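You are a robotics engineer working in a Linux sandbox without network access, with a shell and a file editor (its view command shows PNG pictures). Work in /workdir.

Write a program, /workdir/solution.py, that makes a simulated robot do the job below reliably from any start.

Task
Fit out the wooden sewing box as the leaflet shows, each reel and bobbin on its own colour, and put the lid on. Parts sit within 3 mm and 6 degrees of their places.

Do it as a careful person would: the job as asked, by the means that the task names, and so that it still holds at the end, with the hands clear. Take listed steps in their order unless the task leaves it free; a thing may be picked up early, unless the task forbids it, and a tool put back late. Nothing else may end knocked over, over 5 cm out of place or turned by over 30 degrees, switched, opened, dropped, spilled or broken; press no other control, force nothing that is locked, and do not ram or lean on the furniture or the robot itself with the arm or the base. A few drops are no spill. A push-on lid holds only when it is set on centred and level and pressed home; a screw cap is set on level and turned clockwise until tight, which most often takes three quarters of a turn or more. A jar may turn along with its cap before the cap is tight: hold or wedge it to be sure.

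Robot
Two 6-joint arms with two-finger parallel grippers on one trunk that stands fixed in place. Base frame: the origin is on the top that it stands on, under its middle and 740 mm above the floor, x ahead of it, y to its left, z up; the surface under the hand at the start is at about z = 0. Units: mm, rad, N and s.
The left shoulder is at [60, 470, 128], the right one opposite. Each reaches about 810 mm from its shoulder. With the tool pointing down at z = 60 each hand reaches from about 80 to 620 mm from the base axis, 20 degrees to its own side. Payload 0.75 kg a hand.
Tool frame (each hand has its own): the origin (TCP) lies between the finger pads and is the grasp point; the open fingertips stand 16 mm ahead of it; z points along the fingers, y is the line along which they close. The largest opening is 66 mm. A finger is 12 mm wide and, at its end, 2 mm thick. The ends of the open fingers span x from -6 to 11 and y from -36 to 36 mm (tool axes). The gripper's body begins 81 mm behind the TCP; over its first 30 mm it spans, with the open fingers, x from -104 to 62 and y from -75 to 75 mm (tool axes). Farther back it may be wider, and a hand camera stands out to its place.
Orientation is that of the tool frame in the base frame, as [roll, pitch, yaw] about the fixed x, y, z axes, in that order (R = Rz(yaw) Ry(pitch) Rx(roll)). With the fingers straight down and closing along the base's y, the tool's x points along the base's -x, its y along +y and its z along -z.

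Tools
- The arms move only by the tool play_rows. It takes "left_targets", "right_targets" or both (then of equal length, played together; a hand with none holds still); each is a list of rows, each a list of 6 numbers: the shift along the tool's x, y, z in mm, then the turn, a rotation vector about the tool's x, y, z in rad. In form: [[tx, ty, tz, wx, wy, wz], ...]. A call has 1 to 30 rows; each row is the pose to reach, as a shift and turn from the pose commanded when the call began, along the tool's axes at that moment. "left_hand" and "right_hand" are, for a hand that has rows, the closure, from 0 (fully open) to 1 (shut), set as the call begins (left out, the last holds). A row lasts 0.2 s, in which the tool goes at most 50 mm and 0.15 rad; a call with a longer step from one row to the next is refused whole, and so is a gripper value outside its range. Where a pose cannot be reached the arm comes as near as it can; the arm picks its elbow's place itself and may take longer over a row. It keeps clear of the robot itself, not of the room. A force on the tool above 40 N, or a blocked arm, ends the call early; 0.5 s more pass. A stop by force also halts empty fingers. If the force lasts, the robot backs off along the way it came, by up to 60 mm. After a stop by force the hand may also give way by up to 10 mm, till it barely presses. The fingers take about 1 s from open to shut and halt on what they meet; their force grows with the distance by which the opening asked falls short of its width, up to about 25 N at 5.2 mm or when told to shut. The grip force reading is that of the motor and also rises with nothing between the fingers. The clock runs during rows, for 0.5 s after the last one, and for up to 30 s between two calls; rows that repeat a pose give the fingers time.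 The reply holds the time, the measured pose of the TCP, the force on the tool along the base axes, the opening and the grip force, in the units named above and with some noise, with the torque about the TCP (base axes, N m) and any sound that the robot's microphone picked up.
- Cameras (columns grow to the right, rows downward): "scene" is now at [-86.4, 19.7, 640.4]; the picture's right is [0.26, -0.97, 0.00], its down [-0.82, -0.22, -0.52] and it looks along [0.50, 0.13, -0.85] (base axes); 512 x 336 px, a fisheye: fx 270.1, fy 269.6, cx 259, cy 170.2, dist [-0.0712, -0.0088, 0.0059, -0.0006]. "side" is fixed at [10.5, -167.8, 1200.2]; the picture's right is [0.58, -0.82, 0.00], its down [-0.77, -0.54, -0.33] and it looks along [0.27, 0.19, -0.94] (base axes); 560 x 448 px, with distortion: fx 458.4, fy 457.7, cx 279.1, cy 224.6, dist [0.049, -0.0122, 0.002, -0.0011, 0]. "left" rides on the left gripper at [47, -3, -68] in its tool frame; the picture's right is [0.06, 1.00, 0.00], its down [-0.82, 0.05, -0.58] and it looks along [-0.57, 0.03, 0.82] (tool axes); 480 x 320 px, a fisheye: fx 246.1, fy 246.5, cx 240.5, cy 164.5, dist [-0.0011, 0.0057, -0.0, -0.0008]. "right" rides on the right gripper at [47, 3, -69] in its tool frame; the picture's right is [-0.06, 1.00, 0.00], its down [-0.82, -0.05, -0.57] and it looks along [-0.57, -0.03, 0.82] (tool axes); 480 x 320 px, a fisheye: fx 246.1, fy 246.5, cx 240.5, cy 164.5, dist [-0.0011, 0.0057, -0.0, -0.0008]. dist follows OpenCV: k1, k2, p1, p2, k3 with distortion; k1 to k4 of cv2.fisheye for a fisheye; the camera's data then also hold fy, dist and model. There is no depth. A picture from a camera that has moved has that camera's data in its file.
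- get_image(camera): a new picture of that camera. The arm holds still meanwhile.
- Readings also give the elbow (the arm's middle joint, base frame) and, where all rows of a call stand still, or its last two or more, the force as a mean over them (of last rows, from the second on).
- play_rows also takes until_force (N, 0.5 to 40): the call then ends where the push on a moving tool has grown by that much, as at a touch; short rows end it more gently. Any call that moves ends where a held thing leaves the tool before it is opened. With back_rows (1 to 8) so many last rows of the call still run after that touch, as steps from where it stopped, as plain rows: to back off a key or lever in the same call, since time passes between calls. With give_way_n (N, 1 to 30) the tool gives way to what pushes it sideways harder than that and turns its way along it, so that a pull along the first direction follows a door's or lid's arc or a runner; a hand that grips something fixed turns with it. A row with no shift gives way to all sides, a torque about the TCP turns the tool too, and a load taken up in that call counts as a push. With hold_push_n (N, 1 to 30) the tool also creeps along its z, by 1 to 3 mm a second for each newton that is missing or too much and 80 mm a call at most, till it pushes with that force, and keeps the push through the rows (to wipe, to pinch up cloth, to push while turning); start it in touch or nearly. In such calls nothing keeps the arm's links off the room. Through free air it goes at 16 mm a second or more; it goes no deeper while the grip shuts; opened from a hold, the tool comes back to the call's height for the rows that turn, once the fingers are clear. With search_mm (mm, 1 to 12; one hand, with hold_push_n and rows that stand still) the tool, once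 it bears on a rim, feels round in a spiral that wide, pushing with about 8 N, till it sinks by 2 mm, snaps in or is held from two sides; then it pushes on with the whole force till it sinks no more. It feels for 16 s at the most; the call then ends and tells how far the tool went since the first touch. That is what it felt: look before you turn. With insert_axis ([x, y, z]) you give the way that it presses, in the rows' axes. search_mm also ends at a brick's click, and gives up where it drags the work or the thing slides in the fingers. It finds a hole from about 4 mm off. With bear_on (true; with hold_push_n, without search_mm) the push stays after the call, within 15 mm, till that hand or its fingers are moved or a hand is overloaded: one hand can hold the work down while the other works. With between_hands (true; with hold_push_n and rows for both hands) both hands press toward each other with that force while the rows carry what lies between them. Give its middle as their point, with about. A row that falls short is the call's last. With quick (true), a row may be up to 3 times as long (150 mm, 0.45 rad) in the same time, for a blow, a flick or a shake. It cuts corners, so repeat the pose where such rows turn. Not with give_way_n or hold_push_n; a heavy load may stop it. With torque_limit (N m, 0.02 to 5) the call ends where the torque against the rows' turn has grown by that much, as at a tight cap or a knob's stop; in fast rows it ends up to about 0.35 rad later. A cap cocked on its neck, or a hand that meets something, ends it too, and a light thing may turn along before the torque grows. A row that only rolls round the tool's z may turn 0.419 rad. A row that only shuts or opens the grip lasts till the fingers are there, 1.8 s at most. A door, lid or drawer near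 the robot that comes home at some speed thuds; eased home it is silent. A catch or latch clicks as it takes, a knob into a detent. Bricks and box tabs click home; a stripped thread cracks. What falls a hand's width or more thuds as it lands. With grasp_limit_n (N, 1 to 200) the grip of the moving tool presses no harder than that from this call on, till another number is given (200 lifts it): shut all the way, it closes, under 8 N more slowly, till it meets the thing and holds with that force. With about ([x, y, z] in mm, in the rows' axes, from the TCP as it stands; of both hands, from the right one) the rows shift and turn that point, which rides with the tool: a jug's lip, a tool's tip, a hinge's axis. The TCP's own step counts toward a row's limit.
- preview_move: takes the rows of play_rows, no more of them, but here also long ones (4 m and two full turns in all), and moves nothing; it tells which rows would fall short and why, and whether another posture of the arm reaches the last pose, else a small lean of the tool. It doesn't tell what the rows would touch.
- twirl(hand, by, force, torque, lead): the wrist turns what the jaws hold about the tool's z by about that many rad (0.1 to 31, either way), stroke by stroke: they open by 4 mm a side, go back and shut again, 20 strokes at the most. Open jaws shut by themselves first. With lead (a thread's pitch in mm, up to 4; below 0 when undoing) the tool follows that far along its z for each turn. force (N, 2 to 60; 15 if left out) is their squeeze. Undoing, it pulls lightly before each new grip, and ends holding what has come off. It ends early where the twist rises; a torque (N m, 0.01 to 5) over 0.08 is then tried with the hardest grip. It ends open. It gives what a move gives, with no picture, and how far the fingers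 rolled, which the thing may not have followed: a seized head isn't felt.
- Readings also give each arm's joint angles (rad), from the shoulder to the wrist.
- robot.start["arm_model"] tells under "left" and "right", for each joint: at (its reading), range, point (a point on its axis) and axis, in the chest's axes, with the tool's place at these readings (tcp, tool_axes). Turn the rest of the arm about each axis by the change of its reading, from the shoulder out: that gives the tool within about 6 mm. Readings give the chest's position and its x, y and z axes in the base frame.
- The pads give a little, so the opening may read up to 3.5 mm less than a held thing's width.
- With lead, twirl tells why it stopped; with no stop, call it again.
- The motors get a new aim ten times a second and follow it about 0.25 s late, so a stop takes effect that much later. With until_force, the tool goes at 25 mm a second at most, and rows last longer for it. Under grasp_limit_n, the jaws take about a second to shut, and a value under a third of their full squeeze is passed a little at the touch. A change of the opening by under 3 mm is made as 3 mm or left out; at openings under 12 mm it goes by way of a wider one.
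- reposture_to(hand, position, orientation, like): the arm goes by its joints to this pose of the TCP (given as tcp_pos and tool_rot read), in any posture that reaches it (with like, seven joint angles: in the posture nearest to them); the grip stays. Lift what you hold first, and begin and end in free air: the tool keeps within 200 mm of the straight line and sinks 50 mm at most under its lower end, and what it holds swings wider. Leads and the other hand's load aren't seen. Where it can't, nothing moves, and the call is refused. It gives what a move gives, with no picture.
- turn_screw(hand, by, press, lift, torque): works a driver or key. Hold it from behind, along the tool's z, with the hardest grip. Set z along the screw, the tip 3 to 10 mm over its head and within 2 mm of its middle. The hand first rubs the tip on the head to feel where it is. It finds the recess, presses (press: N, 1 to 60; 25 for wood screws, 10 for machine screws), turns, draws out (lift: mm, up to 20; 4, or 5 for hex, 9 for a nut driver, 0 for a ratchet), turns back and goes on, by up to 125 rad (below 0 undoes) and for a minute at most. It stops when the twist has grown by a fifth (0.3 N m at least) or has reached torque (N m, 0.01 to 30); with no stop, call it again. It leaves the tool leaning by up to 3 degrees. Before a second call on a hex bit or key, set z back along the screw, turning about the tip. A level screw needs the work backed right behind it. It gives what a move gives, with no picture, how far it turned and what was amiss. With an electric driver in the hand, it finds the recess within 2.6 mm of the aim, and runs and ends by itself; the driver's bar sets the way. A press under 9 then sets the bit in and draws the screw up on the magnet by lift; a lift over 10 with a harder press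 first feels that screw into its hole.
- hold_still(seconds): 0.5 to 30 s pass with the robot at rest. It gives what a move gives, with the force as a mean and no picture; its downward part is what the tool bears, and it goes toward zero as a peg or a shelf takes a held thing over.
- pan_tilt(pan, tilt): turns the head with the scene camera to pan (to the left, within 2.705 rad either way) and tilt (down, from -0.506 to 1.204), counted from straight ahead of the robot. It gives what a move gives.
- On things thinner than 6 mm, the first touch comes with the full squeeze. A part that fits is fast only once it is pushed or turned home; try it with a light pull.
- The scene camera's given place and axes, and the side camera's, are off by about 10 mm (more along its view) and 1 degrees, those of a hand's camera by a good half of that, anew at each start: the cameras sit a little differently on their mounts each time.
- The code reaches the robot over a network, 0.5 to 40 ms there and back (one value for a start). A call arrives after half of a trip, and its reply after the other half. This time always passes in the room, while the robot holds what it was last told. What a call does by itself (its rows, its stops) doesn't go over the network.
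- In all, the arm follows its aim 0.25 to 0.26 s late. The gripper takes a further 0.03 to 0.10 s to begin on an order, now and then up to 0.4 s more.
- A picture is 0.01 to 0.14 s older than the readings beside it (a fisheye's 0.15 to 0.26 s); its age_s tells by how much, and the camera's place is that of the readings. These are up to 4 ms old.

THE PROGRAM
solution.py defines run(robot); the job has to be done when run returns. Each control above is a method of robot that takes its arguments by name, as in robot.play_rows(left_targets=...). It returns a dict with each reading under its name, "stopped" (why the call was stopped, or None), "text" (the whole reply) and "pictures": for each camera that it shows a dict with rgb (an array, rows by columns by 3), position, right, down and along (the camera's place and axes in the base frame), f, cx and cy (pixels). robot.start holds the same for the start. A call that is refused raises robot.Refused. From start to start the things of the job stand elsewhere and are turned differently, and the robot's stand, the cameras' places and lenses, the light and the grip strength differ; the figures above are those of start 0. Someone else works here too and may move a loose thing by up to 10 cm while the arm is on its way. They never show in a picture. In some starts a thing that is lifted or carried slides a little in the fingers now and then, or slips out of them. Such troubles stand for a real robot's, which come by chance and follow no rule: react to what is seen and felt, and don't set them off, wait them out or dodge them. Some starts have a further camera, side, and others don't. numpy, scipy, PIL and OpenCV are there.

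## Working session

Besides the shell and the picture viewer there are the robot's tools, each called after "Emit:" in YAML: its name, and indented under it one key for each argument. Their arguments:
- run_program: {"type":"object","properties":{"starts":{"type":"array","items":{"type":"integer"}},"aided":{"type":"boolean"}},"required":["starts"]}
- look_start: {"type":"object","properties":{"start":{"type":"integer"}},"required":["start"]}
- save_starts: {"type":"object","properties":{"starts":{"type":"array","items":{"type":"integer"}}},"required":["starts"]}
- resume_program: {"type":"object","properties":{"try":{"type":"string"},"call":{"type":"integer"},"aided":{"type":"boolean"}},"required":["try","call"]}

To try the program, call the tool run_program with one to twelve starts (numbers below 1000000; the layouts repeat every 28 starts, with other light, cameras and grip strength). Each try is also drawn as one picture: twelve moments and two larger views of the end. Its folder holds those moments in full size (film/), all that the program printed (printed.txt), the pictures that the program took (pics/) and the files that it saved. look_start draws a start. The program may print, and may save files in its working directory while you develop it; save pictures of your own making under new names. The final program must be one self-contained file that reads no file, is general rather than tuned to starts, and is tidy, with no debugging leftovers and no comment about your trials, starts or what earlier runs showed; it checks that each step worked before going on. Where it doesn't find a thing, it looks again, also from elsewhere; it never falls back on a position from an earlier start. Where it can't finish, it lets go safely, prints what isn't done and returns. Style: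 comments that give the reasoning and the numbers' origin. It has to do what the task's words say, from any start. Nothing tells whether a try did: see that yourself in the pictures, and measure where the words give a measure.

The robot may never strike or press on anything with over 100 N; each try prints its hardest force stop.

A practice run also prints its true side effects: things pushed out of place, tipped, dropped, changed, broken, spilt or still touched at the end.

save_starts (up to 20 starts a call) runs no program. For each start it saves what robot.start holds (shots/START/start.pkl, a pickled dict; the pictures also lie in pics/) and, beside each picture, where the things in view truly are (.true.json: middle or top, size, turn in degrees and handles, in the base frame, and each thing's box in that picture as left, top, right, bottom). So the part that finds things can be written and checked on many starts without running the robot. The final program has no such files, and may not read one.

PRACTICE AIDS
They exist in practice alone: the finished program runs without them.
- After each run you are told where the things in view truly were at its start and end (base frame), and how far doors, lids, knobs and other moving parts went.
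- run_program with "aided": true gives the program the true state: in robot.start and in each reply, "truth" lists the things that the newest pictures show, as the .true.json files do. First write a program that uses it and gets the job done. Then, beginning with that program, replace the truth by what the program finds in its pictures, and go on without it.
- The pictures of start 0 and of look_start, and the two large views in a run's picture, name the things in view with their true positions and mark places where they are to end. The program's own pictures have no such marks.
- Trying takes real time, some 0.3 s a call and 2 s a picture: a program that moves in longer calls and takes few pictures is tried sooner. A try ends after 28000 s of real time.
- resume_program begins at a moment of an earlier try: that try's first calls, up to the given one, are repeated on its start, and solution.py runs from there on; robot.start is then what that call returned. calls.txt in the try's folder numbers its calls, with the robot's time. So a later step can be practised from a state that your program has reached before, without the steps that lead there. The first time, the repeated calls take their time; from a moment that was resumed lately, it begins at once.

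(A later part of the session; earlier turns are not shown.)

```bash
cd /workdir; cat src/k_find.py
```

```text
# ----------------------------------------------------------------------------------------------
# Finding the things
# ----------------------------------------------------------------------------------------------
WALL = Shape().solid((0, 300), (-1500, 1500), (0, 1200)).block((6, 300), (-1500, 1500), (0, 1200), FELT, 1, False)
# The rack's three slots lie 32 mm apart; the long divider stands in an outer one. The middle one is
# emptied last: alone in an outer slot, a divider is easily wedged by the rack's own weight.
RACK_SLOTS = [flat_pose(0, y, 8) for y in (-32, 32, 0)]
TABLE_POINTS = np.array([(x, y, 15.0) for x in range(-20, 680, 25) for y in range(-500, 660, 25)])


def lying_pose(part, place, yaw):
    return flat_pose(*place[:2], place[2] + part.width / 2, yaw) @ pose(R=rot((0, part.topples, 0))) @ pose(-UP * part.height / 2)


def group_edges(view, group, T, others):
    """The visible edges of a group of shapes [(shape, place), ...] at T, as those of one thing."""
    parts = []
    for i, (shape, place) in enumerate(group):
        e = visible_edges(view, shape, T @ place, [(s, T @ p) for s, p in group[:i] + group[i + 1:]] + others, 4)
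        parts.append((apply(place, e.P), e.D @ place[:3, :3].T, e.change))
    return Edges(view, *map(np.vstack, zip(*parts)))


class Finder(Worker):
    def __init__(self, robot):
        super().__init__(robot)
        self.lens, self.head_error, self.random = {}, np.eye(4), np.random.default_rng(0)

    def head_view(self):
        """A picture of the whole table, with the arms out of the way."""
        self.robot.pan_tilt(pan=0.0, tilt=1.05)
        self.robot.hold_still(seconds=0.5)
        view = View(self.robot.get_image(camera="scene")["pictures"]["scene"])
        view.T, view.others = self.head_error @ view.T, [self.figure(arm) for arm in self.arms.values()]
        return view

    def calibrate_head(self, view):
        """Put the head's camera right by the box, once the hands have measured where that is."""
        explain(view, view.others)
        for _, T in match(view, [(BOX, np.eye(4))], turned_about(self.rig.box(), (-0.03, 0, 0.03)), 60, 3)[:1]:
            fit = Fit(lambda T: [visible_edges(view, BOX, T, view.others)], T, information(20, 0.015), (4, 3, 2, 2))
            note("head", fit.count, fit.share, gap(fit.T, self.rig.box()) * (1, 1, 1, 57, 57, 57))
            if fit.share > 0.6:
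                self.head_error = self.rig.box() @ inv(fit.T)
                view.T = self.head_error @ view.T

    def find_large(self, view, group, yaws, but, lying=np.eye(4), centres=((330, -300), (330, 0), (330, 300))):
        """The correlation and the pose of a large thing's best match anywhere in the head's view."""
        explain(view, self.room.scene(but) + view.others)
        rough = [found for x, y in centres
                 for found in match(view, group, [flat_pose(x, y, 0, yaw) @ lying for yaw in yaws], 230, 6)]
        fine = [found for _, T in sorted(rough, key=lambda f: -f[0])[:4]
                for found in match(view, group, turned_about(T, np.arange(-2, 3) * 3 * DEG), 16, 4)]
        return max(fine, key=lambda f: f[0], default=(0, None))

    def find_box(self, view, last=None):
        group = [(BOX, np.eye(4))] + [(thing.shape, thing.seat) for thing in self.room.kit if thing.seated]
        yaws = np.arange(24) * 15 * DEG if last is None else heading(last) + np.arange(-4, 5) * 12 * DEG
        score, T = self.find_large(view, group, yaws, [self.room.box, *self.room.kit])
        note("box", score)
        if score < 0.55:
            raise Trouble("the box is not to be seen")
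        self.rig.put_box(T, 20)

    def find_walls(self, view, margin):
        """Put the walls where the view shows them, less a margin. The left arm's foot takes up y to 572 mm."""
        walls = self.room.walls
        for axis in (0, 1):
            at = find_wall(view, axis, self.room.scene(walls.values()) + view.others)
            note("wall", axis, at)
            if at and (axis not in walls or -30 < at - walls[axis].T[axis, 3] < 110):
                wall = walls.setdefault(axis, Thing("wall", WALL))
                wall.T = flat_pose(0, 0, 0, axis * np.pi / 2) @ flat_pose(max(at - margin, 566), 0)

    def find_rack(self, view):
        """Find the rack, with the dividers that have not been taken from it."""
        room = self.room
        slots = {thing: slot for thing, slot in zip(room.kit, RACK_SLOTS) if not thing.handled}
        group = [(RACK, np.eye(4))] + [(thing.shape, slot) for thing, slot in slots.items()]
        score, T = self.find_large(view, group, np.arange(24) * 15 * DEG, [room.rack, *slots])
        note("rack", score)
        if score > 0.5:
            room.rack.T = T
            for thing, slot in slots.items():
                thing.T = T @ slot

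    def find_lid(self, view):
        lid = self.room.kit[-1]
        score, T = self.find_large(view, [(LID, np.eye(4))], np.arange(18) * 10 * DEG, [lid])
        note("lid", score)
        lid.T = T if score > 0.5 else None

    def overview(self, view, margin):
        """Find the large things in the head's view, each in what those before it leave unexplained."""
        room = self.room
        for thing in (room.rack, room.board, room.leaflet, *room.kit):
            thing.T = None
        self.find_rack(view)
        self.find_lid(view)
        score, T = self.find_large(view, [(BOARD, np.eye(4))], np.arange(-3, 4) * 10 * DEG, [room.board])
        room.board.T = T if score > 0.25 else None
        score, T = self.find_large(view, [(LEAFLET, np.eye(4))], np.arange(-3, 4) * 8 * DEG, [room.leaflet], LEAFLET_LEAN, [(540, 40)])
        room.leaflet.T = T if score > 0.35 else None
        self.find_walls(view, margin)

    def calibrate(self, arm, count=6):
        """Look at the box from several sides: that tells the arm's errors, and where the box is."""
        seen = 0
        for turn, slant, distance in ((0, 30, 280), (0.8, 25, 260), (-0.8, 25, 260), (0, 50, 300), (1.6, 20, 230), (-1.6, 20, 230))[:count]:
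            middle = apply(self.rig.box(), (0, 0, 30))
            poses = [camera_pose(middle, bearing(arm.side, middle) + turn * k, (slant + more) * DEG, distance + farther)
                     for k in (1, 0.7) for more, farther in ((0, 0), (12, 0), (12, 50), (25, 50))]
            view = self.go_and_look(arm, poses, (55, 30, 20)[min(seen, 2)])
            seen += bool(view and view.box_fit)
            note("calibrate", arm.side, view and view.box_fit and (view.box_fit.count, round(view.box_fit.share, 2), round(view.box_fit.surprise)))
        return seen

    def showing(self, lens, cameras):
        """How well each of these camera poses shows each of the table's points, from 0 to 1."""
        Q = np.einsum("npi,nij->npj", TABLE_POINTS - cameras[:, None, :3, 3], cameras[:, :3, :3]).astype(np.float32)
        return lens.sees(lens.pixels(Q)) * np.clip((520 - norm(Q, axis=2)) / 150, 0, 1).astype(np.float32)

    def sweep(self, weights, done, in_box=()):
        """Take the pictures that show the most of the table's points by their weights, till done() holds."""
        options = []
        for arm in self.arms.values() if not done() else ():
            poses = np.array([camera_pose(np.array([x, y, 0.0]), bearing(arm.side, (x, y)) + turn, slant * DEG, 320)
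                              for x in range(110, 600, 90) for y in range(-440, 600, 90)
                              for turn in (-1.5, -0.75, 0, 0.75, 1.5) for slant in (10, 30)])
            poses = poses[slack(arm.side, self.rig.joints(arm.side, poses)) > 0.08]
            options.append((arm, poses, self.showing(self.lens[arm.side], poses @ self.rig.mount(arm.side))))
        need, last = np.ones(len(TABLE_POINTS), np.float32), None
        while not done():
            gains = [np.minimum(shown, need) @ weights * (1.5 if arm is last else 1) for arm, _, shown in options]
            (arm, poses, shown), gain = max(zip(options, gains), key=lambda o: o[1].max())
            if gain.max() < 30 * weights.mean():
                return
            order, last = np.argsort(-gain)[:12], arm
            self.park(arm.mate)
            view = self.go_and_look(arm, poses[order])
            shown[order] = 0
            if view:
                self.notice(view, in_box=in_box)
                rays = TABLE_POINTS - view.T[:3, 3]
                clear = cast(self.room.scene(self.room.kit), view.T[:3, 3], unit(rays))[0] > norm(rays, axis=1) - 30
                need = np.maximum(need - self.showing(self.lens[arm.side], view.T[None])[0] * np.where(clear, 0.8, 0.2), 0)
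                note("sweep", arm.side, gain.max(), need.mean())

    def in_view(self, view, shape, T, scene):
        """The share of a shape's edges that the view should show, and from near enough."""
        eye = view.T[:3, 3]
        P = apply(T, shape.edges(apply(inv(T), eye), 8)[0])
        P = P[::len(P) // 150 + 1]
        far = norm(P - eye, axis=1)
        return np.mean(view.sees(view.project(P), 4) & (far < 480) & (cast(scene, eye, unit(P - eye))[0] > far - 12))

    def groups(self, thing):
        """The ways a large thing may look: the rack, with what it still holds, either way round."""
        room = self.room
        if thing is not room.rack:
            return [[(thing, np.eye(4))]]
        inside = [(t, inv(thing.T) @ t.T) for t in room.kit[:3] if t.T is not None and not t.seated]
        inside = [(t, place) for t, place in inside if norm(place[:3, 3]) < 50 and lean(place) < 0.2]
        return [[(thing, np.eye(4))] + [(t, flat_pose(0, 0, 0, turn) @ place) for t, place in inside] for turn in (0, np.pi)]

    def check_large(self, view, thing):
        """Measure the rack, the board, the leaflet or the lid anew if the view shows enough of it."""
        groups = self.groups(thing)
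        scene = self.room.scene([t for t, _ in groups[0]]) + view.others
        seen = self.in_view(view, thing.shape, thing.T, scene)
        if seen < max(0.35, thing.score - 0.15):
            return
        explain(view, scene)
        best = None
        for reach, turns in ((40, (-3, 0, 3)), (125, range(-24, 25, 8))):
            for group in groups:
                shapes = [(t.shape, place) for t, place in group]
                for score, T in match(view, shapes, turned_about(thing.T, np.array(turns) * DEG), reach, 3)[:1]:
                    fit = Fit(lambda T: [group_edges(view, shapes, T, scene)], T, information((5, 5, 1), (0.005, 0.005, 0.05)), (8, 5, 3, 2))
                    note("large", thing.name, reach, seen, score, fit.count, fit.share, gap(fit.T, thing.T)[:2])
                    if score > 0.3 and fit.count > 60 and fit.share > 0.45 and (best is None or fit.share + score > best[0]):
                        best = fit.share + score, fit.T, group
            if best:
                T = step(thing.T, gap(best[1], thing.T) * (1, 1, 0, 0, 0, 1))
                for t, place in best[2]:
                    t.T, t.score = T @ place, seen
                return

    def resting_poses(self, thing, place):
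        """The ways in which a round part may stand or lie at this place."""
        room, part, board = self.room, thing.shape, self.room.board.T
        under = room.scene([*room.kit[:-1], *room.walls.values()])
        level = 500 - np.median([cast(under, np.r_[place[:2] + d, 500], -UP[None])[0][0]
                                 for d in ((7, 0), (-4, 6), (-4, -6))])
        level = 8 if 8 < level < 26 and norm(place[:2] - room.box.T[:2, 3]) > 170 else level
        poses, seat = [flat_pose(*place[:2], level)], room.box.T @ thing.seat
        if norm(place[:2] - seat[:2, 3]) < 20:
            # Caught on the edge of its seat, it leans by about 0.16 rad.
            poses += [seat] + [raised(seat, 4) @ pose(R=rot((0.16 * np.cos(a), 0.16 * np.sin(a), 0))) for a in range(6)]
        if board is not None:
            # On the board a bobbin sits on a collar; over its edge a part leans with one side on the table.
            local = apply(inv(board), place)[:2]
            inside = (104, 123) - np.abs(local)
            if inside.min() > 0 and part.height < 15:
                poses.append(flat_pose(*place[:2], 15))
            for k in np.flatnonzero(np.abs(inside) < part.width / 2 + part.height / 4) if inside.min() > -part.width else ():
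                axis = np.cross(UP, board[:3, k]) * np.sign(local[k])
                poses += [pose((*place[:2], 0.4 * part.width * tilt), rot(axis * tilt)) for tilt in (0.22, 0.36)]
                poses += [flat_pose(*place[:2], 8 - min(level, 8))]
        if part.width < 40:
            poses += [lying_pose(part, (*place[:2], level), k * np.pi / 6) for k in range(6 if part.flips else 12)]
        return poses

    def judge(self, view, thing, poses, reach, scene, count=2):
        """The best few of these poses for a part, slid by up to reach mm and fitted, with scores from 0 to 1."""
        part, judged = thing.shape, [(0.0, poses[0])]
        group, grain = [(part, np.eye(4))], np.clip(norm(poses[0][:3, 3] - view.T[:3, 3]) / view.f, part.width / 20, 2.5)
        found = match_outline(view, part, poses, reach, scene) if part.shiny else match(view, group, poses, reach, grain, scene)
        for likeness, T in found[:count]:
            if likeness > max(0.25, found[0][0] - 0.06 * count) and self.in_view(view, part, T, scene) > 0.6:
                fit = Fit(lambda T: [visible_edges(view, part, T, scene, 1.5)], T, information((3, 3, 0.5), (0.06, 0.06, 0.1)), (3, 2))
                if part.shiny:
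                    score = (likeness + sum(f[0] for f in match(view, group, [T], 1.5 * grain, grain, scene))) / 2
                else:
                    score = 0.65 * likeness + 0.35 * fit.share * min(1, fit.count / 25)
                judged.append((score, fit.T))
        return sorted(judged, key=lambda j: -j[0])

    def backdrop(self, view, but):
        """Explain a view by all but these things. Returns that scene, and where the table and the box show."""
        room, fixed = self.room, self.room.things(but)
        scene = [(t.shape, t.T) for t in fixed] + [(room.feet, np.eye(4)), *view.others]
        explain(view, scene)
        return (scene, np.isin(view.behind, [-1] + [i for i, t in enumerate(fixed) if t is room.board or t.shape is LID]),
                np.isin(view.behind, [i for i, t in enumerate(fixed) if t is room.box or t.seated]))

    def place_of(self, view, uv, scene):
        """Where the middle of a part seen at this pixel would be; None if that is too far off to tell."""
        eye, ray = view.T[:3, 3], view.T[:3, :3] @ view.rays(uv)
        place = eye + ray * (cast(scene, eye, ray[None])[0][0] + 14 / min(ray[2], -0.1))
        near = norm(place - eye) < 470 and -50 < place[0] < 760 and -520 < place[1] < 700 and ray[2] < -0.4
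        return place if near else None

    def confirm(self, view, thing, scene, others):
        """Whether the view shows a part where it was. One that it should show and doesn't is given up."""
        if self.in_view(view, thing.shape, thing.T, scene + others) < 0.85:
            return False
        score, T = self.judge(view, thing, [thing.T], 16, scene)[0]
        if score < thing.shape.clear:
            score, T = max((score, T), self.judge(view, thing, self.resting_poses(thing, thing.middle), 16, scene)[0], key=lambda j: j[0])
        note("check", thing.name, score, thing.score)
        if score > thing.shape.clear - 0.3:
            thing.T = T if score > thing.score - 0.1 else thing.T
            thing.score = min(0.9, max(score, thing.score) + 0.02)
        else:
            thing.score -= 0.2
            if thing.score < thing.shape.clear - 0.3:
                thing.lose()
        return score > thing.shape.clear

    def notice(self, view, but=(), in_box=()):
        """Check all that should be in a picture, and search it for parts that are missing or have moved.

        Only the things in_box are sought in the box as well: its shadows would pass for the dull ones."""
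        room, eye = self.room, view.T[:3, 3]
        for thing in (room.rack, room.board, room.leaflet, room.kit[-1]):
            if thing.T is not None and not thing.seated and thing not in but:
                self.check_large(view, thing)
        held = [arm.held for arm in self.arms.values()]
        parts = [t for t in room.kit if t.shape.round and not t.seated and t not in but and t not in held]
        scene, ground, inside = self.backdrop(view, parts)
        sure = [thing for thing in parts if thing.T is not None and self.confirm(
            view, thing, scene, [(t.shape, t.T) for t in parts if t.T is not None and t is not thing])]
        offers = []
        for thing in [t for t in parts if t not in sure and t.score < 0.85 and not t.shape.shiny]:
            places = [self.place_of(view, uv, scene) for uv in blobs(view, ground | inside & (thing in in_box), thing.shape)]
            places = [p for p in places if p is not None and not any(t.score > 0.82 and norm(
                np.cross(t.middle - eye, unit(p - eye))) < 0.6 * max(t.shape.width, t.shape.height) for t in parts)]
            offers += [(*self.judge(view, thing, self.resting_poses(thing, place), thing.shape.width / 3 + 6, scene)[0], thing)
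                       for place in places[:3]]
        for offer in sorted(offers, key=lambda o: -o[0]):
            self.accept(*offer, parts)
        for thing in [t for t in parts if t.shape.shiny and t not in sure]:
            scene, ground, inside = self.backdrop(view, [thing])
            places = [self.place_of(view, uv, scene) for uv in glints(view, ground | inside & (thing in in_box))]
            for place in [p for p in places if p is not None][:4]:
                score, T = self.judge(view, thing, self.resting_poses(thing, place), 15, scene)[0]
                middle = apply(T, (0, 0, thing.shape.height / 2))
                if room.distances(middle[None, None], np.zeros(1), [thing], [(room.feet, np.eye(4))]).min() > 2.5:
                    self.accept(score, T, thing, ())

    def accept(self, score, T, thing, parts):
        """Take T for a part's pose if that is its best so far, and better than what else was thought to be there."""
        middle = apply(T, (0, 0, thing.shape.height / 2))
        rivals = [t for t in parts if t.T is not None and norm(t.middle - middle) < (t.shape.width + thing.shape.width) * 0.45]
        if score > max([thing.shape.clear - 0.15] + [t.score for t in (thing, *rivals)]) \
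                and all(norm(middle - place) > 15 for place in thing.not_at):
            note("found", thing.name, score, middle.round(), lean(T))
            for rival in rivals:
                rival.lose()
            thing.T, thing.score = T, score

    def close_views(self, point, distance=200, slant=38):
        """Pictures of a point from one side after another, each by the nearer arm if that can."""
        for turn in (0.9, -0.9, 0.0, 1.9, -1.9, np.pi):
            for arm in sorted(self.arms.values(), key=lambda a: norm(point - SHOULDER[a.side])):
                if not arm.held:
                    poses = [camera_pose(point, bearing(arm.side, point) + turn + aside, (slant + more) * DEG, distance + farther)
                             for farther in (0, 40, 90) for more in (0, -14, 12, -28) for aside in (0, 0.3, -0.3)]
                    self.park(arm.mate)
                    view = self.go_and_look(arm, poses)
                    if view:
                        yield view
                        break

    def study(self, thing):
        """Look at a round part from three sides and settle how it stands or lies, if it is there at all."""
        part, middle, views, guesses = thing.shape, thing.middle, [], []
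        for view in self.close_views(middle):
            self.notice(view, [thing])
            scene = self.backdrop(view, [thing])[0]
            if self.in_view(view, part, thing.T, scene) > 0.7:
                views.append((view, scene))
                guesses += self.judge(view, thing, [thing.T, *self.resting_poses(thing, middle)], 16, scene, 3)
            if len(views) == 3:
                break
        if not views:
            return
        # A pose that is right in one picture only has the wrong height or lean: the others show it elsewhere.
        judged = max(([self.judge(view, thing, [T], 4, scene)[0] for view, scene in views]
                      for _, T in sorted(guesses, key=lambda g: -g[0])[:7]), key=lambda js: sum(j[0] for j in js))
        scores, T = np.array([j[0] for j in judged]) + 1e-6, judged[0][1]
        note("study", thing.name, scores, lean(T), T[:3, 3])
        if scores.mean() < part.clear - 0.24:
            thing.not_at.append(middle)
            thing.lose()
        else:
            thing.T = step(T, np.average([gap(j[1], T) for j in judged], 0, scores ** 4))
            thing.score = max(scores.max(), part.clear + 0.05)

    def seek(self, thing):
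        """Look for a thing: round its last place, in the box, then everywhere."""
        room = self.room
        if not thing.shape.round:
            return self.seek_large(thing)
        weights = [np.ones(len(TABLE_POINTS), np.float32)]
        if thing.last is not None:
            weights.insert(0, np.float32(np.exp(-0.5 * (norm((TABLE_POINTS - thing.last[:3, 3])[:, :2], axis=1) / 80) ** 2)))
        for weight in weights:
            self.sweep(weight, lambda: thing.T is not None, [thing] if thing.handled else ())
            if thing.T is None and thing.handled:
                for view in self.close_views(apply(room.box.T, (0, 0, 30)), 260, 18):
                    self.notice(view, in_box=[thing])
                    if thing.T is not None:
                        return
        if thing.T is None:
            thing.not_at.clear()

    def find_fallen(self, thing, views):
        """Search views for a divider or the lid in any pose near its last place. Returns the share met, and the pose.

        Of many random poses the best are kept and scattered anew, ever less widely and on sharper clues."""
        room, part = self.room, thing.shape
        middle, half = np.array(part.solids[0][:3]), np.array(part.solids[0][3:6])
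        along, across = half * (1, 0, 0), half * ((0, 0, 1) if part.flat else (0, 1, 0))
        sides = [(along, across), (across, along), (across - 10 * unit(across), along)]
        lines = np.array([np.linspace(k * a - b, k * a + b, 8) for a, b in sides for k in (-1, 1)])
        outline = lines[:4].reshape(-1, 3)
        for view in views:
            explain(view, room.scene([thing]) + view.others)
        images = [clues(view, part.colour) for view in views]
        last = flat_pose(*apply(thing.last, middle)[:2], 0, heading(thing.last))
        poses = np.array([raised(last, z) @ pose(R=rot((k * (np.pi / 8 if part.flat else 0.03), 0, 0)))
                          for z in (2, 15, 30, 45, 60, 72) for k in range(-4, 4)])
        poses = scattered(poses, 4000, (15, 28, 28), 0.15, self.random)
        for blur, keep, spread in ((5, 1500, 6), (3.5, 600, 4), (2.5, 300, 2.5), (1.5, 100, 1.5), (1.2, 4, 0)):
            poses = poses[np.abs(placed(poses, outline)[..., 2].min(1) - 36) < 38 + blur]
            score = sum(match_plate(view, cv2.GaussianBlur(image, (0, 0), blur) * (blur / 2, blur / 2, 1), lines, poses)
                        for view, image in zip(views, images))
            # Only the best of those that are much alike stays, and none that cuts into something.
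            poses = poses[np.argsort(-score)]
            cells = np.round(np.c_[poses[:, :3, 3] / 3, poses[:, :3, 0] * 40, poses[:, 2, 1:3] * 10] / blur)
            poses = poses[np.sort(np.unique(cells, axis=0, return_index=True)[1])[:3 * keep + 100]]
            d = room.distances(placed(poses, 0.9 * outline), np.zeros(len(outline)), [thing, room.rack]).min(1)
            poses = poses[d > -1 - blur][:keep]
            if spread:
                poses = scattered(poses, 35, spread * np.array([1.5, 1, 1]), spread * np.array([0.04, 0.01, 0.01]), self.random)
        # The notches settle which edge is up, and the slide along it.
        guesses = [T @ pose((slide, 0, 0), rot((roll, 0, 0))) @ pose(-middle)
                   for T in poses for roll in (0, np.pi) for slide in (0, -8, 8, -16, 16)]
        others = room.scene([thing])
        fits = [Fit(lambda T: [visible_edges(view, part, T, others + view.others, 4, True) for view in views],
                    T, information(4, 0.1), (4, 3, 2)) for T in guesses if lean(T) < 2.4]
        return max(((fit.share, fit.T) for fit in fits if fit.count > 100), key=lambda f: f[0], default=(0, None))

    def seek_large(self, thing):
        """Look for the lid or a divider: round the place where it fell, then with the head and from nearby."""
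        room = self.room
        if thing.handled:
            aim = thing.last[:3, 3] * (1, 1, 0) + (0, 0, 30) + self.random.normal(size=3) * (12, 12, 0)
            views = list(itertools.islice(self.close_views(aim, 270, self.random.uniform(22, 36)), 4))
            share, T = self.find_fallen(thing, views) if views else (0, None)
            note("fallen", share, T if T is None else (T[:3, 3], lean(T)))
            if share > 0.6:
                thing.T, thing.score = T, 1.0
                return
        for arm in self.arms.values():
            self.park(arm)
        view = self.head_view()
        if thing.shape is LID:
            self.find_lid(view)
        elif thing.handled:
            lying = pose((0, 22, 2), rot((np.pi / 2, 0, 0)))
            score, T = self.find_large(view, [(thing.shape, np.eye(4))], np.arange(18) * 10 * DEG, [thing], lying)
            note("lying", score)
            thing.last = T if score > 0.6 else thing.last
        else:
            self.find_rack(view)
        large = thing if thing.shape is LID else room.rack
        large.score = 0.0
        self.examine(large)

    def examine(self, large):
        """Measure a large thing from nearby, if only the head has seen it so far."""
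        if large.T is not None and not large.score:
            for view in itertools.islice(self.close_views(large.T[:3, 3], 280, 25), 3):
                self.check_large(view, large)
                if large.score:
                    return

    def find_box_again(self):
        """Someone has moved the box: find it with the head, then with a free hand."""
        for arm in self.arms.values():
            self.park(arm)
        self.find_box(self.head_view(), self.rig.box())
        self.calibrate(next(arm for arm in self.arms.values() if not arm.held), 3)

    def get_ready(self):
        for arm in self.arms.values():
            arm.sync()
            self.travel(arm, PARK[arm.side], **arm.opened(FULL_OPENING))
            view = arm.look()
            note("mount", arm.learn_mount(view).share)
            # What the camera shows well: 12 px clear of the fingers and of the picture's rim.
            view.free = cv2.erode(view.free.astype(np.uint8), np.ones((25, 25)), borderValue=0) > 0
            self.lens[arm.side] = view
        # Till it is calibrated, the head's camera misplaces the walls by up to 45 mm; then by 15, a hand's by 6.
        view = self.head_view()
        self.find_box(view)
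        self.overview(view, 45)
        for arm in self.arms.values():
            self.calibrate(arm)
            self.park(arm)
        self.calibrate_head(view)
        self.overview(view, 15)
        corner = self.go_and_look(self.arms["left"], [camera_pose(np.array([x, y, 0.0]), 0.8, 45 * DEG, 300)
                                                      for y in (560, 520, 470) for x in (560, 500)])
        if corner:
            self.find_walls(corner, 6)
            self.notice(corner)
```

```bash
cd /workdir; cat src/i_plan.py src/h_room.py
```

```text
# ----------------------------------------------------------------------------------------------
# Choosing a grasp
# ----------------------------------------------------------------------------------------------
# The point between the pads that takes a part: the blades' middle, 7.5 mm from their tips.
PAD = np.array([3.0, 0.0, 9.0])
# A carried part's underside passes 12 mm over the box's rim.
CARRY_LEVEL = RIM + 12
TILTS = np.array([0, 8, -8, 16, -16, 24, -24, 32, -32, 40, -40, 46, -46, 52]) * DEG


def opening_to_take(room, span):
    return min(span + room.gap, FULL_OPENING)


def opening_to_leave(span):
    return span + 4


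def above(T, thing_T):
    """The tool's pose T, raised till the part that it holds at thing_T can be carried."""
    return T + np.outer([0, 0, 1, 0], [0, 0, 0, 1]) * max(CARRY_LEVEL - thing_T[2, 3], 25)


def way_in(T):
    """The step that takes a tool at T 1 mm higher without moving it across its pads."""
    way = UP - T[:3, 1] * T[2, 1]
    return way / max(way[2], 0.5)


def grasps(part, holds=None, tilts=TILTS, shallow=False):
    """Poses of the tool on a part [grasp, alike, 4, 4] and their costs.

    Poses that are alike differ by a turn of the part that makes no difference to it.
    A shallow grasp, 4 mm nearer to the tips, keeps them off the table under a lying part."""
    if part.round:
        spins = [np.arange(24) * np.pi / 12]
    else:
        spins = [(a, a + np.pi) for a in (np.arange(12) * np.pi / 12 if part is LID else (0,))]
    poses, costs = [], []
    for rank, (x, z) in enumerate(holds or part.holds):
        for tilt in tilts:
            R = pointing(0, tilt)
            G = pose((x, 0, z) - R @ (PAD + 4 * UP * shallow), R)
            poses += [[flat_pose(0, 0, 0, a) @ G for a in alike] for alike in spins]
            # The camera measures a held part best from a little to the side.
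            costs += [12 * (tilt - 3 * DEG) ** 2 * (2 if tilt < 0 else 1) + (abs(x) / 15 if x else rank)] * len(spins)
    return np.array(poses), np.array(costs)


def span_of(part, G):
    """How much of a part lies between the pads of a tool at G, in the part's axes."""
    return part.height if abs(G[2, 1]) > 0.7 else part.width


def end_grasps(part):
    """As grasps, with the pads on a lying part's two ends."""
    turns = [rot((k * np.pi / 2, 0, 0)) for k in (-1, 1)]
    ends = [pose(UP * part.height / 2 - R @ (PAD + 4 * UP * (part.width < 25)), R) for R in turns]
    return np.array([[flat_pose(0, 0, 0, a) @ G for a in np.arange(36) * np.pi / 18] for G in ends]), np.zeros(2)


def edge_grasps(part):
    """As grasps, with the fingertips on a lying divider's two long edges, 1 mm short of its far face."""
    turns = [rot((-np.pi / 2, 0, 0)) @ rot((0, 0, a)) for a in (0, np.pi)]
    places = np.linspace(-1, 1, 9) * (part.half_length - 12)
    poses = [pose((x, 1, part.height / 2) - R @ (PAD[0], 0, 16.5), R) for x in places for R in turns]
    return np.array([[G, flat_pose(0, 0, 0, np.pi) @ G] for G in poses]), np.repeat(np.abs(places) / 15, 2)


def squared(part, T):
    """A round part's pose, spun so that its y axis is level: pads that close along y are level then."""
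    if not part.round or lean(T) < 0.05:
        return T
    y = unit(np.cross(UP, T[:3, 2]))
    return pose(T[:3, 3], np.stack([np.cross(y, T[:3, 2]), y, T[:3, 2]], 1))


def pose_costs(room, side, tools, thing, thing_T, opening, more=(), lenient=False, stretch=0):
    """What speaks against each of many tool poses at a part; infinite where the arm can't work so.

    stretch weighs against a straight elbow, with which the tool jumps about by 2.5 mm from aim to aim.
    A plan that is under way is judged leniently, so that each new measurement doesn't upset it."""
    T = tools.reshape(-1, 4, 4)
    lifted = above(T, thing_T)
    q, q_lifted = room.rig.joints(side, T), room.rig.joints(side, lifted)
    spare = np.minimum(slack(side, q), slack(side, q_lifted))
    for refused_side, refused in room.refused:
        alike = (norm(T[:, :3, 3] - refused[:3, 3], axis=1) < 20) & (norm(T[:, :3, :3] - refused[:3, :3], axis=(1, 2)) < 0.4)
        spare[alike & (side == refused_side)] = -1
    cost, ok = np.full(len(T), np.inf), np.flatnonzero(spare > (0 if lenient else 0.02))
    if len(ok):
        d = room.hand_distances(side, T[ok], q[ok], hand_balls(opening), [thing], more)
        # As a folded arm lifts, its elbow swings back toward the wall; that gets 5 mm more.
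        links = link_balls(side, lifted[ok], q_lifted[ok])
        d = np.hstack([d] + [clearances(wall.shape, wall.T, *links) - 5 for wall in room.walls.values()])
        cost[ok] = (np.maximum(7 - d, 0) ** 2).sum(1) / 5 + np.maximum(20 - d, 0).sum(1) / 100
        cost[ok] += 150 * np.maximum(0.2 - spare[ok], 0) ** 2 + 0.05 * q[ok, 5] ** 2
        cost[ok] += stretch * np.maximum(1.25 - q[ok, 2], 0) ** 2 + 20 * np.minimum(q[ok, 1] + 0.35, 0) ** 2
        cost[ok[d.min(1) < (-1.5 if lenient else 0.5) - room.daring]] = np.inf
    return cost.reshape(tools.shape[:-2])


def leave_costs(room, side, tools, thing, goal, onto, span, lenient=False):
    """What speaks against each of many tool poses for leaving a thing at goal."""
    part, opening = thing.shape, opening_to_leave(span)
    if onto != "seat":
        return pose_costs(room, side, tools, thing, goal, opening, lenient=lenient)
    stretch = 12 if part.round else 25 if part is LID else 50
    return pose_costs(room, side, tools, thing, goal, opening, lenient=lenient, stretch=stretch) \
        + 40 * lean(goal) + 2 * (goal[2, 3] - thing.seat[2, 3] - part.leaves[0][2, 3])


class Plan:
    """Take a thing with the tool at take (in the thing's axes), and bring it to goal with the tool at leave.

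    There it is fitted in its "seat", set on the "table", or passed to the other "hand"."""

    def __init__(self, cost, side, span, take, leave, goal, onto):
        self.cost, self.side, self.span = cost, side, span
        self.take, self.leave, self.goal, self.onto = take, leave, goal, onto


def plans(room, thing, start, goals, onto, sides=("left", "right"), more=(), among=None):
    """The ways to bring a thing from start to one of the goals in one grasp, the best first."""
    part, found, lying = thing.shape, [], lean(start) > 1
    G, base = among or grasps(part, shallow=lying and part.width < 25)
    flip, span = pose((0, 0, part.height), rot((np.pi, 0, 0))), span_of(part, G[0, 0])
    for side in sides:
        for turn in (np.eye(4), flip) if part.flips and lying else (np.eye(4),):
            take = pose_costs(room, side, start @ turn @ G, thing, start, opening_to_take(room, span), more)
            ok = np.flatnonzero(np.isfinite(take.min(1)))
            for goal in goals if len(ok) else ():
                leave = leave_costs(room, side, goal @ G[ok], thing, goal, onto, span)
                for i, row in zip(ok, leave + base[ok, None] / (1 if onto == "seat" else 4)):
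                    k = take[i].argmin()
                    found += [Plan(take[i, k] + row[j], side, span, turn @ G[i, k], G[i, j], goal, onto)
                              for j in np.argsort(row)[:2] if np.isfinite(row[j])]
    return sorted(found, key=lambda p: p.cost)


def seat_goals(room, thing):
    return [room.rig.box() @ thing.seat @ leave for leave in thing.shape.leaves]


def cheapest(options):
    return options[0].cost if options else np.inf


def free_spots(room, thing, sides, count):
    """Places on the table with room for the hand round them, which these arms reach at their ease."""
    spots = np.array([(x, y, 30.0) for x in range(140, 480, 20) for y in range(-320, 500, 20)])
    room_left = room.distances(spots[:, None], np.array([40.0]), [thing])[:, 1:].min(1)
    cost = np.where(room_left > thing.shape.width / 2 - 10, (30 - room_left) / 10, np.inf)
    for side in sides:
        cost += np.maximum(np.abs(norm((spots - SHOULDER[side])[:, :2], axis=1) - 390) - 70, 0) / 25
    chosen = []
    while len(chosen) < count and np.isfinite(cost.min()):
        chosen.append(spots[cost.argmin(), :2])
        cost[norm(spots[:, :2] - chosen[-1], axis=1) < 55] = np.inf
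    return chosen


def by_table(room, thing, start, side, count=6):
    """The best first move for standing a round part on the table, from where this arm can seat it."""
    best, seat = None, seat_goals(room, thing)
    goals = [flat_pose(*p) for p in free_spots(room, thing, {side, "left" if start[1, 3] > 0 else "right"}, count)]
    firsts = plans(room, thing, start, goals, "table")
    for goal in goals:
        first = next((p for p in firsts if p.goal is goal), None)
        if first and (best is None or first.cost < best.cost):
            first.cost += cheapest(plans(room, thing, goal, seat, "seat", [side])) + 6
            best = first if best is None or first.cost < best.cost else best
    return [best] if best and np.isfinite(best.cost) else []


def by_turning(room, thing, start):
    """The best move for laying a lying part down where, and pointing so that, it can be stood up."""
    part, side = thing.shape, "left" if start[1, 3] > -30 else "right"
    steep, goals = grasps(part, tilts=TILTS[-5:], shallow=part.width < 25), []
    for p in free_spots(room, thing, [side], 5):
        for yaw in np.arange(8) * np.pi / 4:
            goal = flat_pose(*p, part.width / 2, yaw) @ pose((-part.height / 2, 0, 0), rot((0, np.pi / 2, 0)))
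            goals.append((cheapest(plans(room, thing, goal, [flat_pose(*p)], "table", [side], among=steep)), goal))
    holds = [(0, part.height * k) for k in (0.5, 0.3, 0.7)[:3 if part.height > 30 else 1]]
    across, found = grasps(part, holds, np.add.outer((-90, 90), np.arange(-48, 49, 4)).ravel() * DEG, part.width < 25), []
    for later, goal in sorted(goals, key=lambda g: g[0])[:6]:
        for among in (across, end_grasps(part)) if np.isfinite(later) else ():
            for plan in plans(room, thing, start, [goal], "table", among=among)[:1]:
                plan.cost += later
                found.append(plan)
    return sorted(found, key=lambda p: p.cost)


def by_hand(room, thing, start, side):
    """The best first move for passing a divider in the air to the arm on this side."""
    part, giver, best = thing.shape, "left" if side == "right" else "right", None
    goals = [flat_pose(x, 0, CARRY_LEVEL + 20, np.pi / 2) for x in (260, 330, 400)]
    ends = grasps(part, [(k * (part.half_length - 22), part.holds[0][1]) for k in (-1, 1)])
    firsts = plans(room, thing, start, goals, "hand", [giver], among=ends) if lean(start) < 1 else []
    if not firsts:
        # One hand has its edges and the other is to have its faces: it is passed lying over halfway.
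        goals = [flat_pose(x, 0, CARRY_LEVEL + 30) @ pose(R=rot((k * 40 * DEG, 0, 0))) for x in (300, 380) for k in (-1, 1)]
        firsts = plans(room, thing, start, goals, "hand", [giver], among=edge_grasps(part))
    # The giver has to lean well away toward its own side, to leave room for the taker.
    away = np.sign(SHOULDER[giver][1])
    for first in sorted(firsts, key=lambda p: p.cost - 0.2 * away * apply(p.goal @ p.leave, (0, 0, -100))[1])[:14]:
        T = first.goal @ first.leave
        figure = arm_figure(giver, T, room.rig.joints(giver, T), opening_to_leave(first.span))
        first.cost += cheapest(plans(room, thing, first.goal, seat_goals(room, thing), "seat", [side], [figure]))
        best = first if best is None or first.cost < best.cost else best
    return [best] if best and np.isfinite(best.cost) else []


def next_move(room, thing):
    """The best next move that brings a thing toward its seat, or None."""
    part, start, seats = thing.shape, squared(thing.shape, thing.T), seat_goals(room, thing)
    options = plans(room, thing, start, seats, "seat")[:1] if lean(start) < (0.1 if part.round else 1) else []
    G, base = grasps(part)
    ease = {side: min((leave_costs(room, side, seat @ G, thing, seat, "seat", part.width).min(1) + base).min() for seat in seats)
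            for side in SHOULDER}
    for side in sorted(ease, key=ease.get):
        # A second grasp is a risk of its own: it pays only if it eases the seating by much.
        if ease[side] + 10 < cheapest(options) and part is not LID:
            options += by_table(room, thing, start, side) if part.round else by_hand(room, thing, start, side)
            options.sort(key=lambda p: p.cost)
    if not options and part.round:
        options = by_turning(room, thing, start) if lean(start) > 1 else plans(room, thing, start, seats, "seat")
    return options[0] if options else None


# ----------------------------------------------------------------------------------------------
# What stands in the room, and how near to it a pose takes the arm
# ----------------------------------------------------------------------------------------------
def hand_balls(opening):
    """Balls (x, y, z, radius) that cover the hand; those of the body hold 10 mm to spare."""
    balls = []
    for h in (0, 4, 9, 14, 20, 27, 34, 42, 50, 62, 75):
        k = min(h, 50)
        for x in np.linspace(-1.7 - 0.365 * k, 8.5 + 0.2 * k + 0.3 * (h - k), 3 + k // 12):
            for y in (0.1 * k, 2 + 0.45 * k):
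                balls += [(x, sign * (opening / 2 + y), 16.5 - h, 0) for sign in (-1, 1)]
    balls += [(x, y, -98, 27) for x in (-12, 12) for y in (-58, -29, 0, 29, 58)]
    balls += [(46, 0, -82, 30), (-76, -12, -122, 42), (-76, 12, -122, 42), (-35, 0, -130, 45), (0, 0, -145, 50)]
    return np.array(balls, float)


def link_balls(side, T, q):
    """Balls that cover the wrist, the forearm and the upper arm for each pose T with joints q.

    The upper arm is a crook, whose corner stands out behind the robot when the arm folds."""
    c, s, cos, sin = np.cos(q[:, 0]), np.sin(q[:, 0]), np.cos(q[:, 1]), np.sin(q[:, 1])
    corner, across = SHOULDER[side] + UPPER_ARM * np.c_[sin * c, sin * s, cos], 30 * np.c_[-s, c, 0 * c]
    elbow, wrist = corner + ELBOW_OUT * np.c_[cos * c, cos * s, -sin], T[:, :3, 3] - HAND * T[:, :3, 2]
    centres = [wrist + k * (elbow - wrist) for k in (0, 0.25, 0.5, 0.75, 1)] + [(corner + SHOULDER[side]) / 2]
    return np.stack(centres + [corner + across, corner - across], 1), np.array([50.0] * 6 + [32] * 2)


def arm_figure(side, T, q, opening):
    """An arm with its tool at T as a shape, for the other arm to see and to keep clear of."""
    s, sizes = Shape(), [((-30, 30), (-76, 76), (-118, -80)), ((20, 64), (-20, 20), (-110, -62)),
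                         ((-105, 45), (-35, 35), (-165, -92)), ((-35, 35), (-35, 35), (-235, -160))]
    for low, high in ((0, 10), (10, 22), (22, 36), (36, 50), (50, 90)):
        h = min(high, 55)
        sizes += [((-2 - 0.365 * h, 9 + 0.2 * h), sorted((k * opening / 2, k * (opening / 2 + 2 + 0.45 * h))),
                   (17 - high, 17 - low)) for k in (-1, 1)]
    for size in sizes:
        s.block(*size, BLACK, 1, False).solid(*size)
    for x, y, z in apply(inv(T), link_balls(side, T[None], q[None])[0][0]):
        s.post(x, y, (z - 40, z + 40), 40)
    return s, T


def outline_balls(part):
    """Points round the underside and the top of a part."""
    if part.round:
        a = np.arange(8) * np.pi / 4
        ring = part.width / 2 * np.c_[np.cos(a), np.sin(a)]
    else:
        x, y = part.solids[0][3:5]
        ring = np.array([(i, j) for i in np.linspace(-x, x, 13) for j in np.linspace(-y, y, 2 + int(y / 15))])
    return np.array([(*p, z, 0) for p in ring for z in (0, 2 * part.solids[0][5])])


def clearances(shape, T, P, radii):
    """For each set of balls in P (sets x balls x 3), its distance from each solid of a shape, up to 30 mm."""
    S, Q = np.array(shape.solids), apply(inv(T), np.nan_to_num(P))
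    half = S[:, 3:6] + S[:, 6:] * (1, 1, 0)
    reach = radii[:, None] + 30
    sets, balls = np.nonzero(((Q > (S[:, :3] - half).min(0) - reach) & (Q < (S[:, :3] + half).max(0) + reach)).all(2))
    result = np.full((len(P), len(S)), 30.0)
    if len(sets):
        x, y, z = (np.abs(Q[sets, balls, k:k + 1] - S[:, k]).astype(np.float32) - S[:, k + 3].astype(np.float32)
                   for k in range(3))
        level = np.hypot(np.maximum(x, 0), np.maximum(y, 0)) + np.minimum(np.maximum(x, y), 0) - S[:, 6].astype(np.float32)
        d = np.hypot(np.maximum(level, 0), np.maximum(z, 0)) + np.minimum(np.maximum(level, z), 0)
        which, first = np.unique(sets, return_index=True)
        result[which] = np.minimum(np.minimum.reduceat(d - radii[balls, None], first), 30)
    return result


class Room:
    def __init__(self, rig):
        self.rig, self.kit = rig, kit()
        self.box, self.rack = Thing("box", BOX), Thing("rack", RACK)
        self.board, self.leaflet = Thing("board", BOARD), Thing("leaflet", LEAFLET)
        self.walls, self.refused = {}, []
        # By how many mm the fingers open wider than a part, and a plan may cut into the hand's spare room.
        self.gap, self.daring = 15, 0
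        # The table, and the mast of the robot's head, which leans back from its foot.
        self.ground = Shape().solid((-900, 900), (-900, 900), (-100, 0))
        self.ground.post(10, 0, (0, 130), 52).post(-20, 0, (0, 700), 45)
        self.feet = Shape().turned(10, 0, [(52, 0), (52, 30), (30, 30), (30, 300), (0, 300)], BLACK, 1)
        for x, y, _ in SHOULDER.values():
            self.feet.post(x, y, (0, 8), 102).post(x, y, (0, 75), 67).post(x, y, (0, 190), 62)
            self.feet.turned(x, y, [(102, 0), (102, 8), (67, 8), (62, 190), (0, 190)], BLACK, 1)

    def things(self, but=()):
        """All things whose places are known; what sits in the box goes with it."""
        self.box.T = self.rig.box()
        for thing in self.kit:
            if thing.seated:
                thing.T = self.box.T @ thing.seat
        return [t for t in (self.box, self.rack, self.board, self.leaflet, *self.walls.values(), *self.kit)
                if t.T is not None and t not in but]

    def scene(self, but=()):
        return [(t.shape, t.T) for t in self.things(but)]

    def distances(self, P, radii, but=(), more=()):
        scene = [(self.ground, np.eye(4)), *self.scene(but), *more]
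        return np.hstack([clearances(shape, T, P, radii) for shape, T in scene])

    def hand_distances(self, side, T, q, balls, but=(), more=()):
        """The distance from every solid for each pose T of a hand covered by these balls."""
        P, (links, radii) = placed(T, balls[:, :3]), link_balls(side, T, q)
        return np.c_[self.distances(np.concatenate([P, links], 1), np.r_[balls[:, 3], radii], but, more),
                     clearances(self.feet, np.eye(4), P, balls[:, 3])]
```

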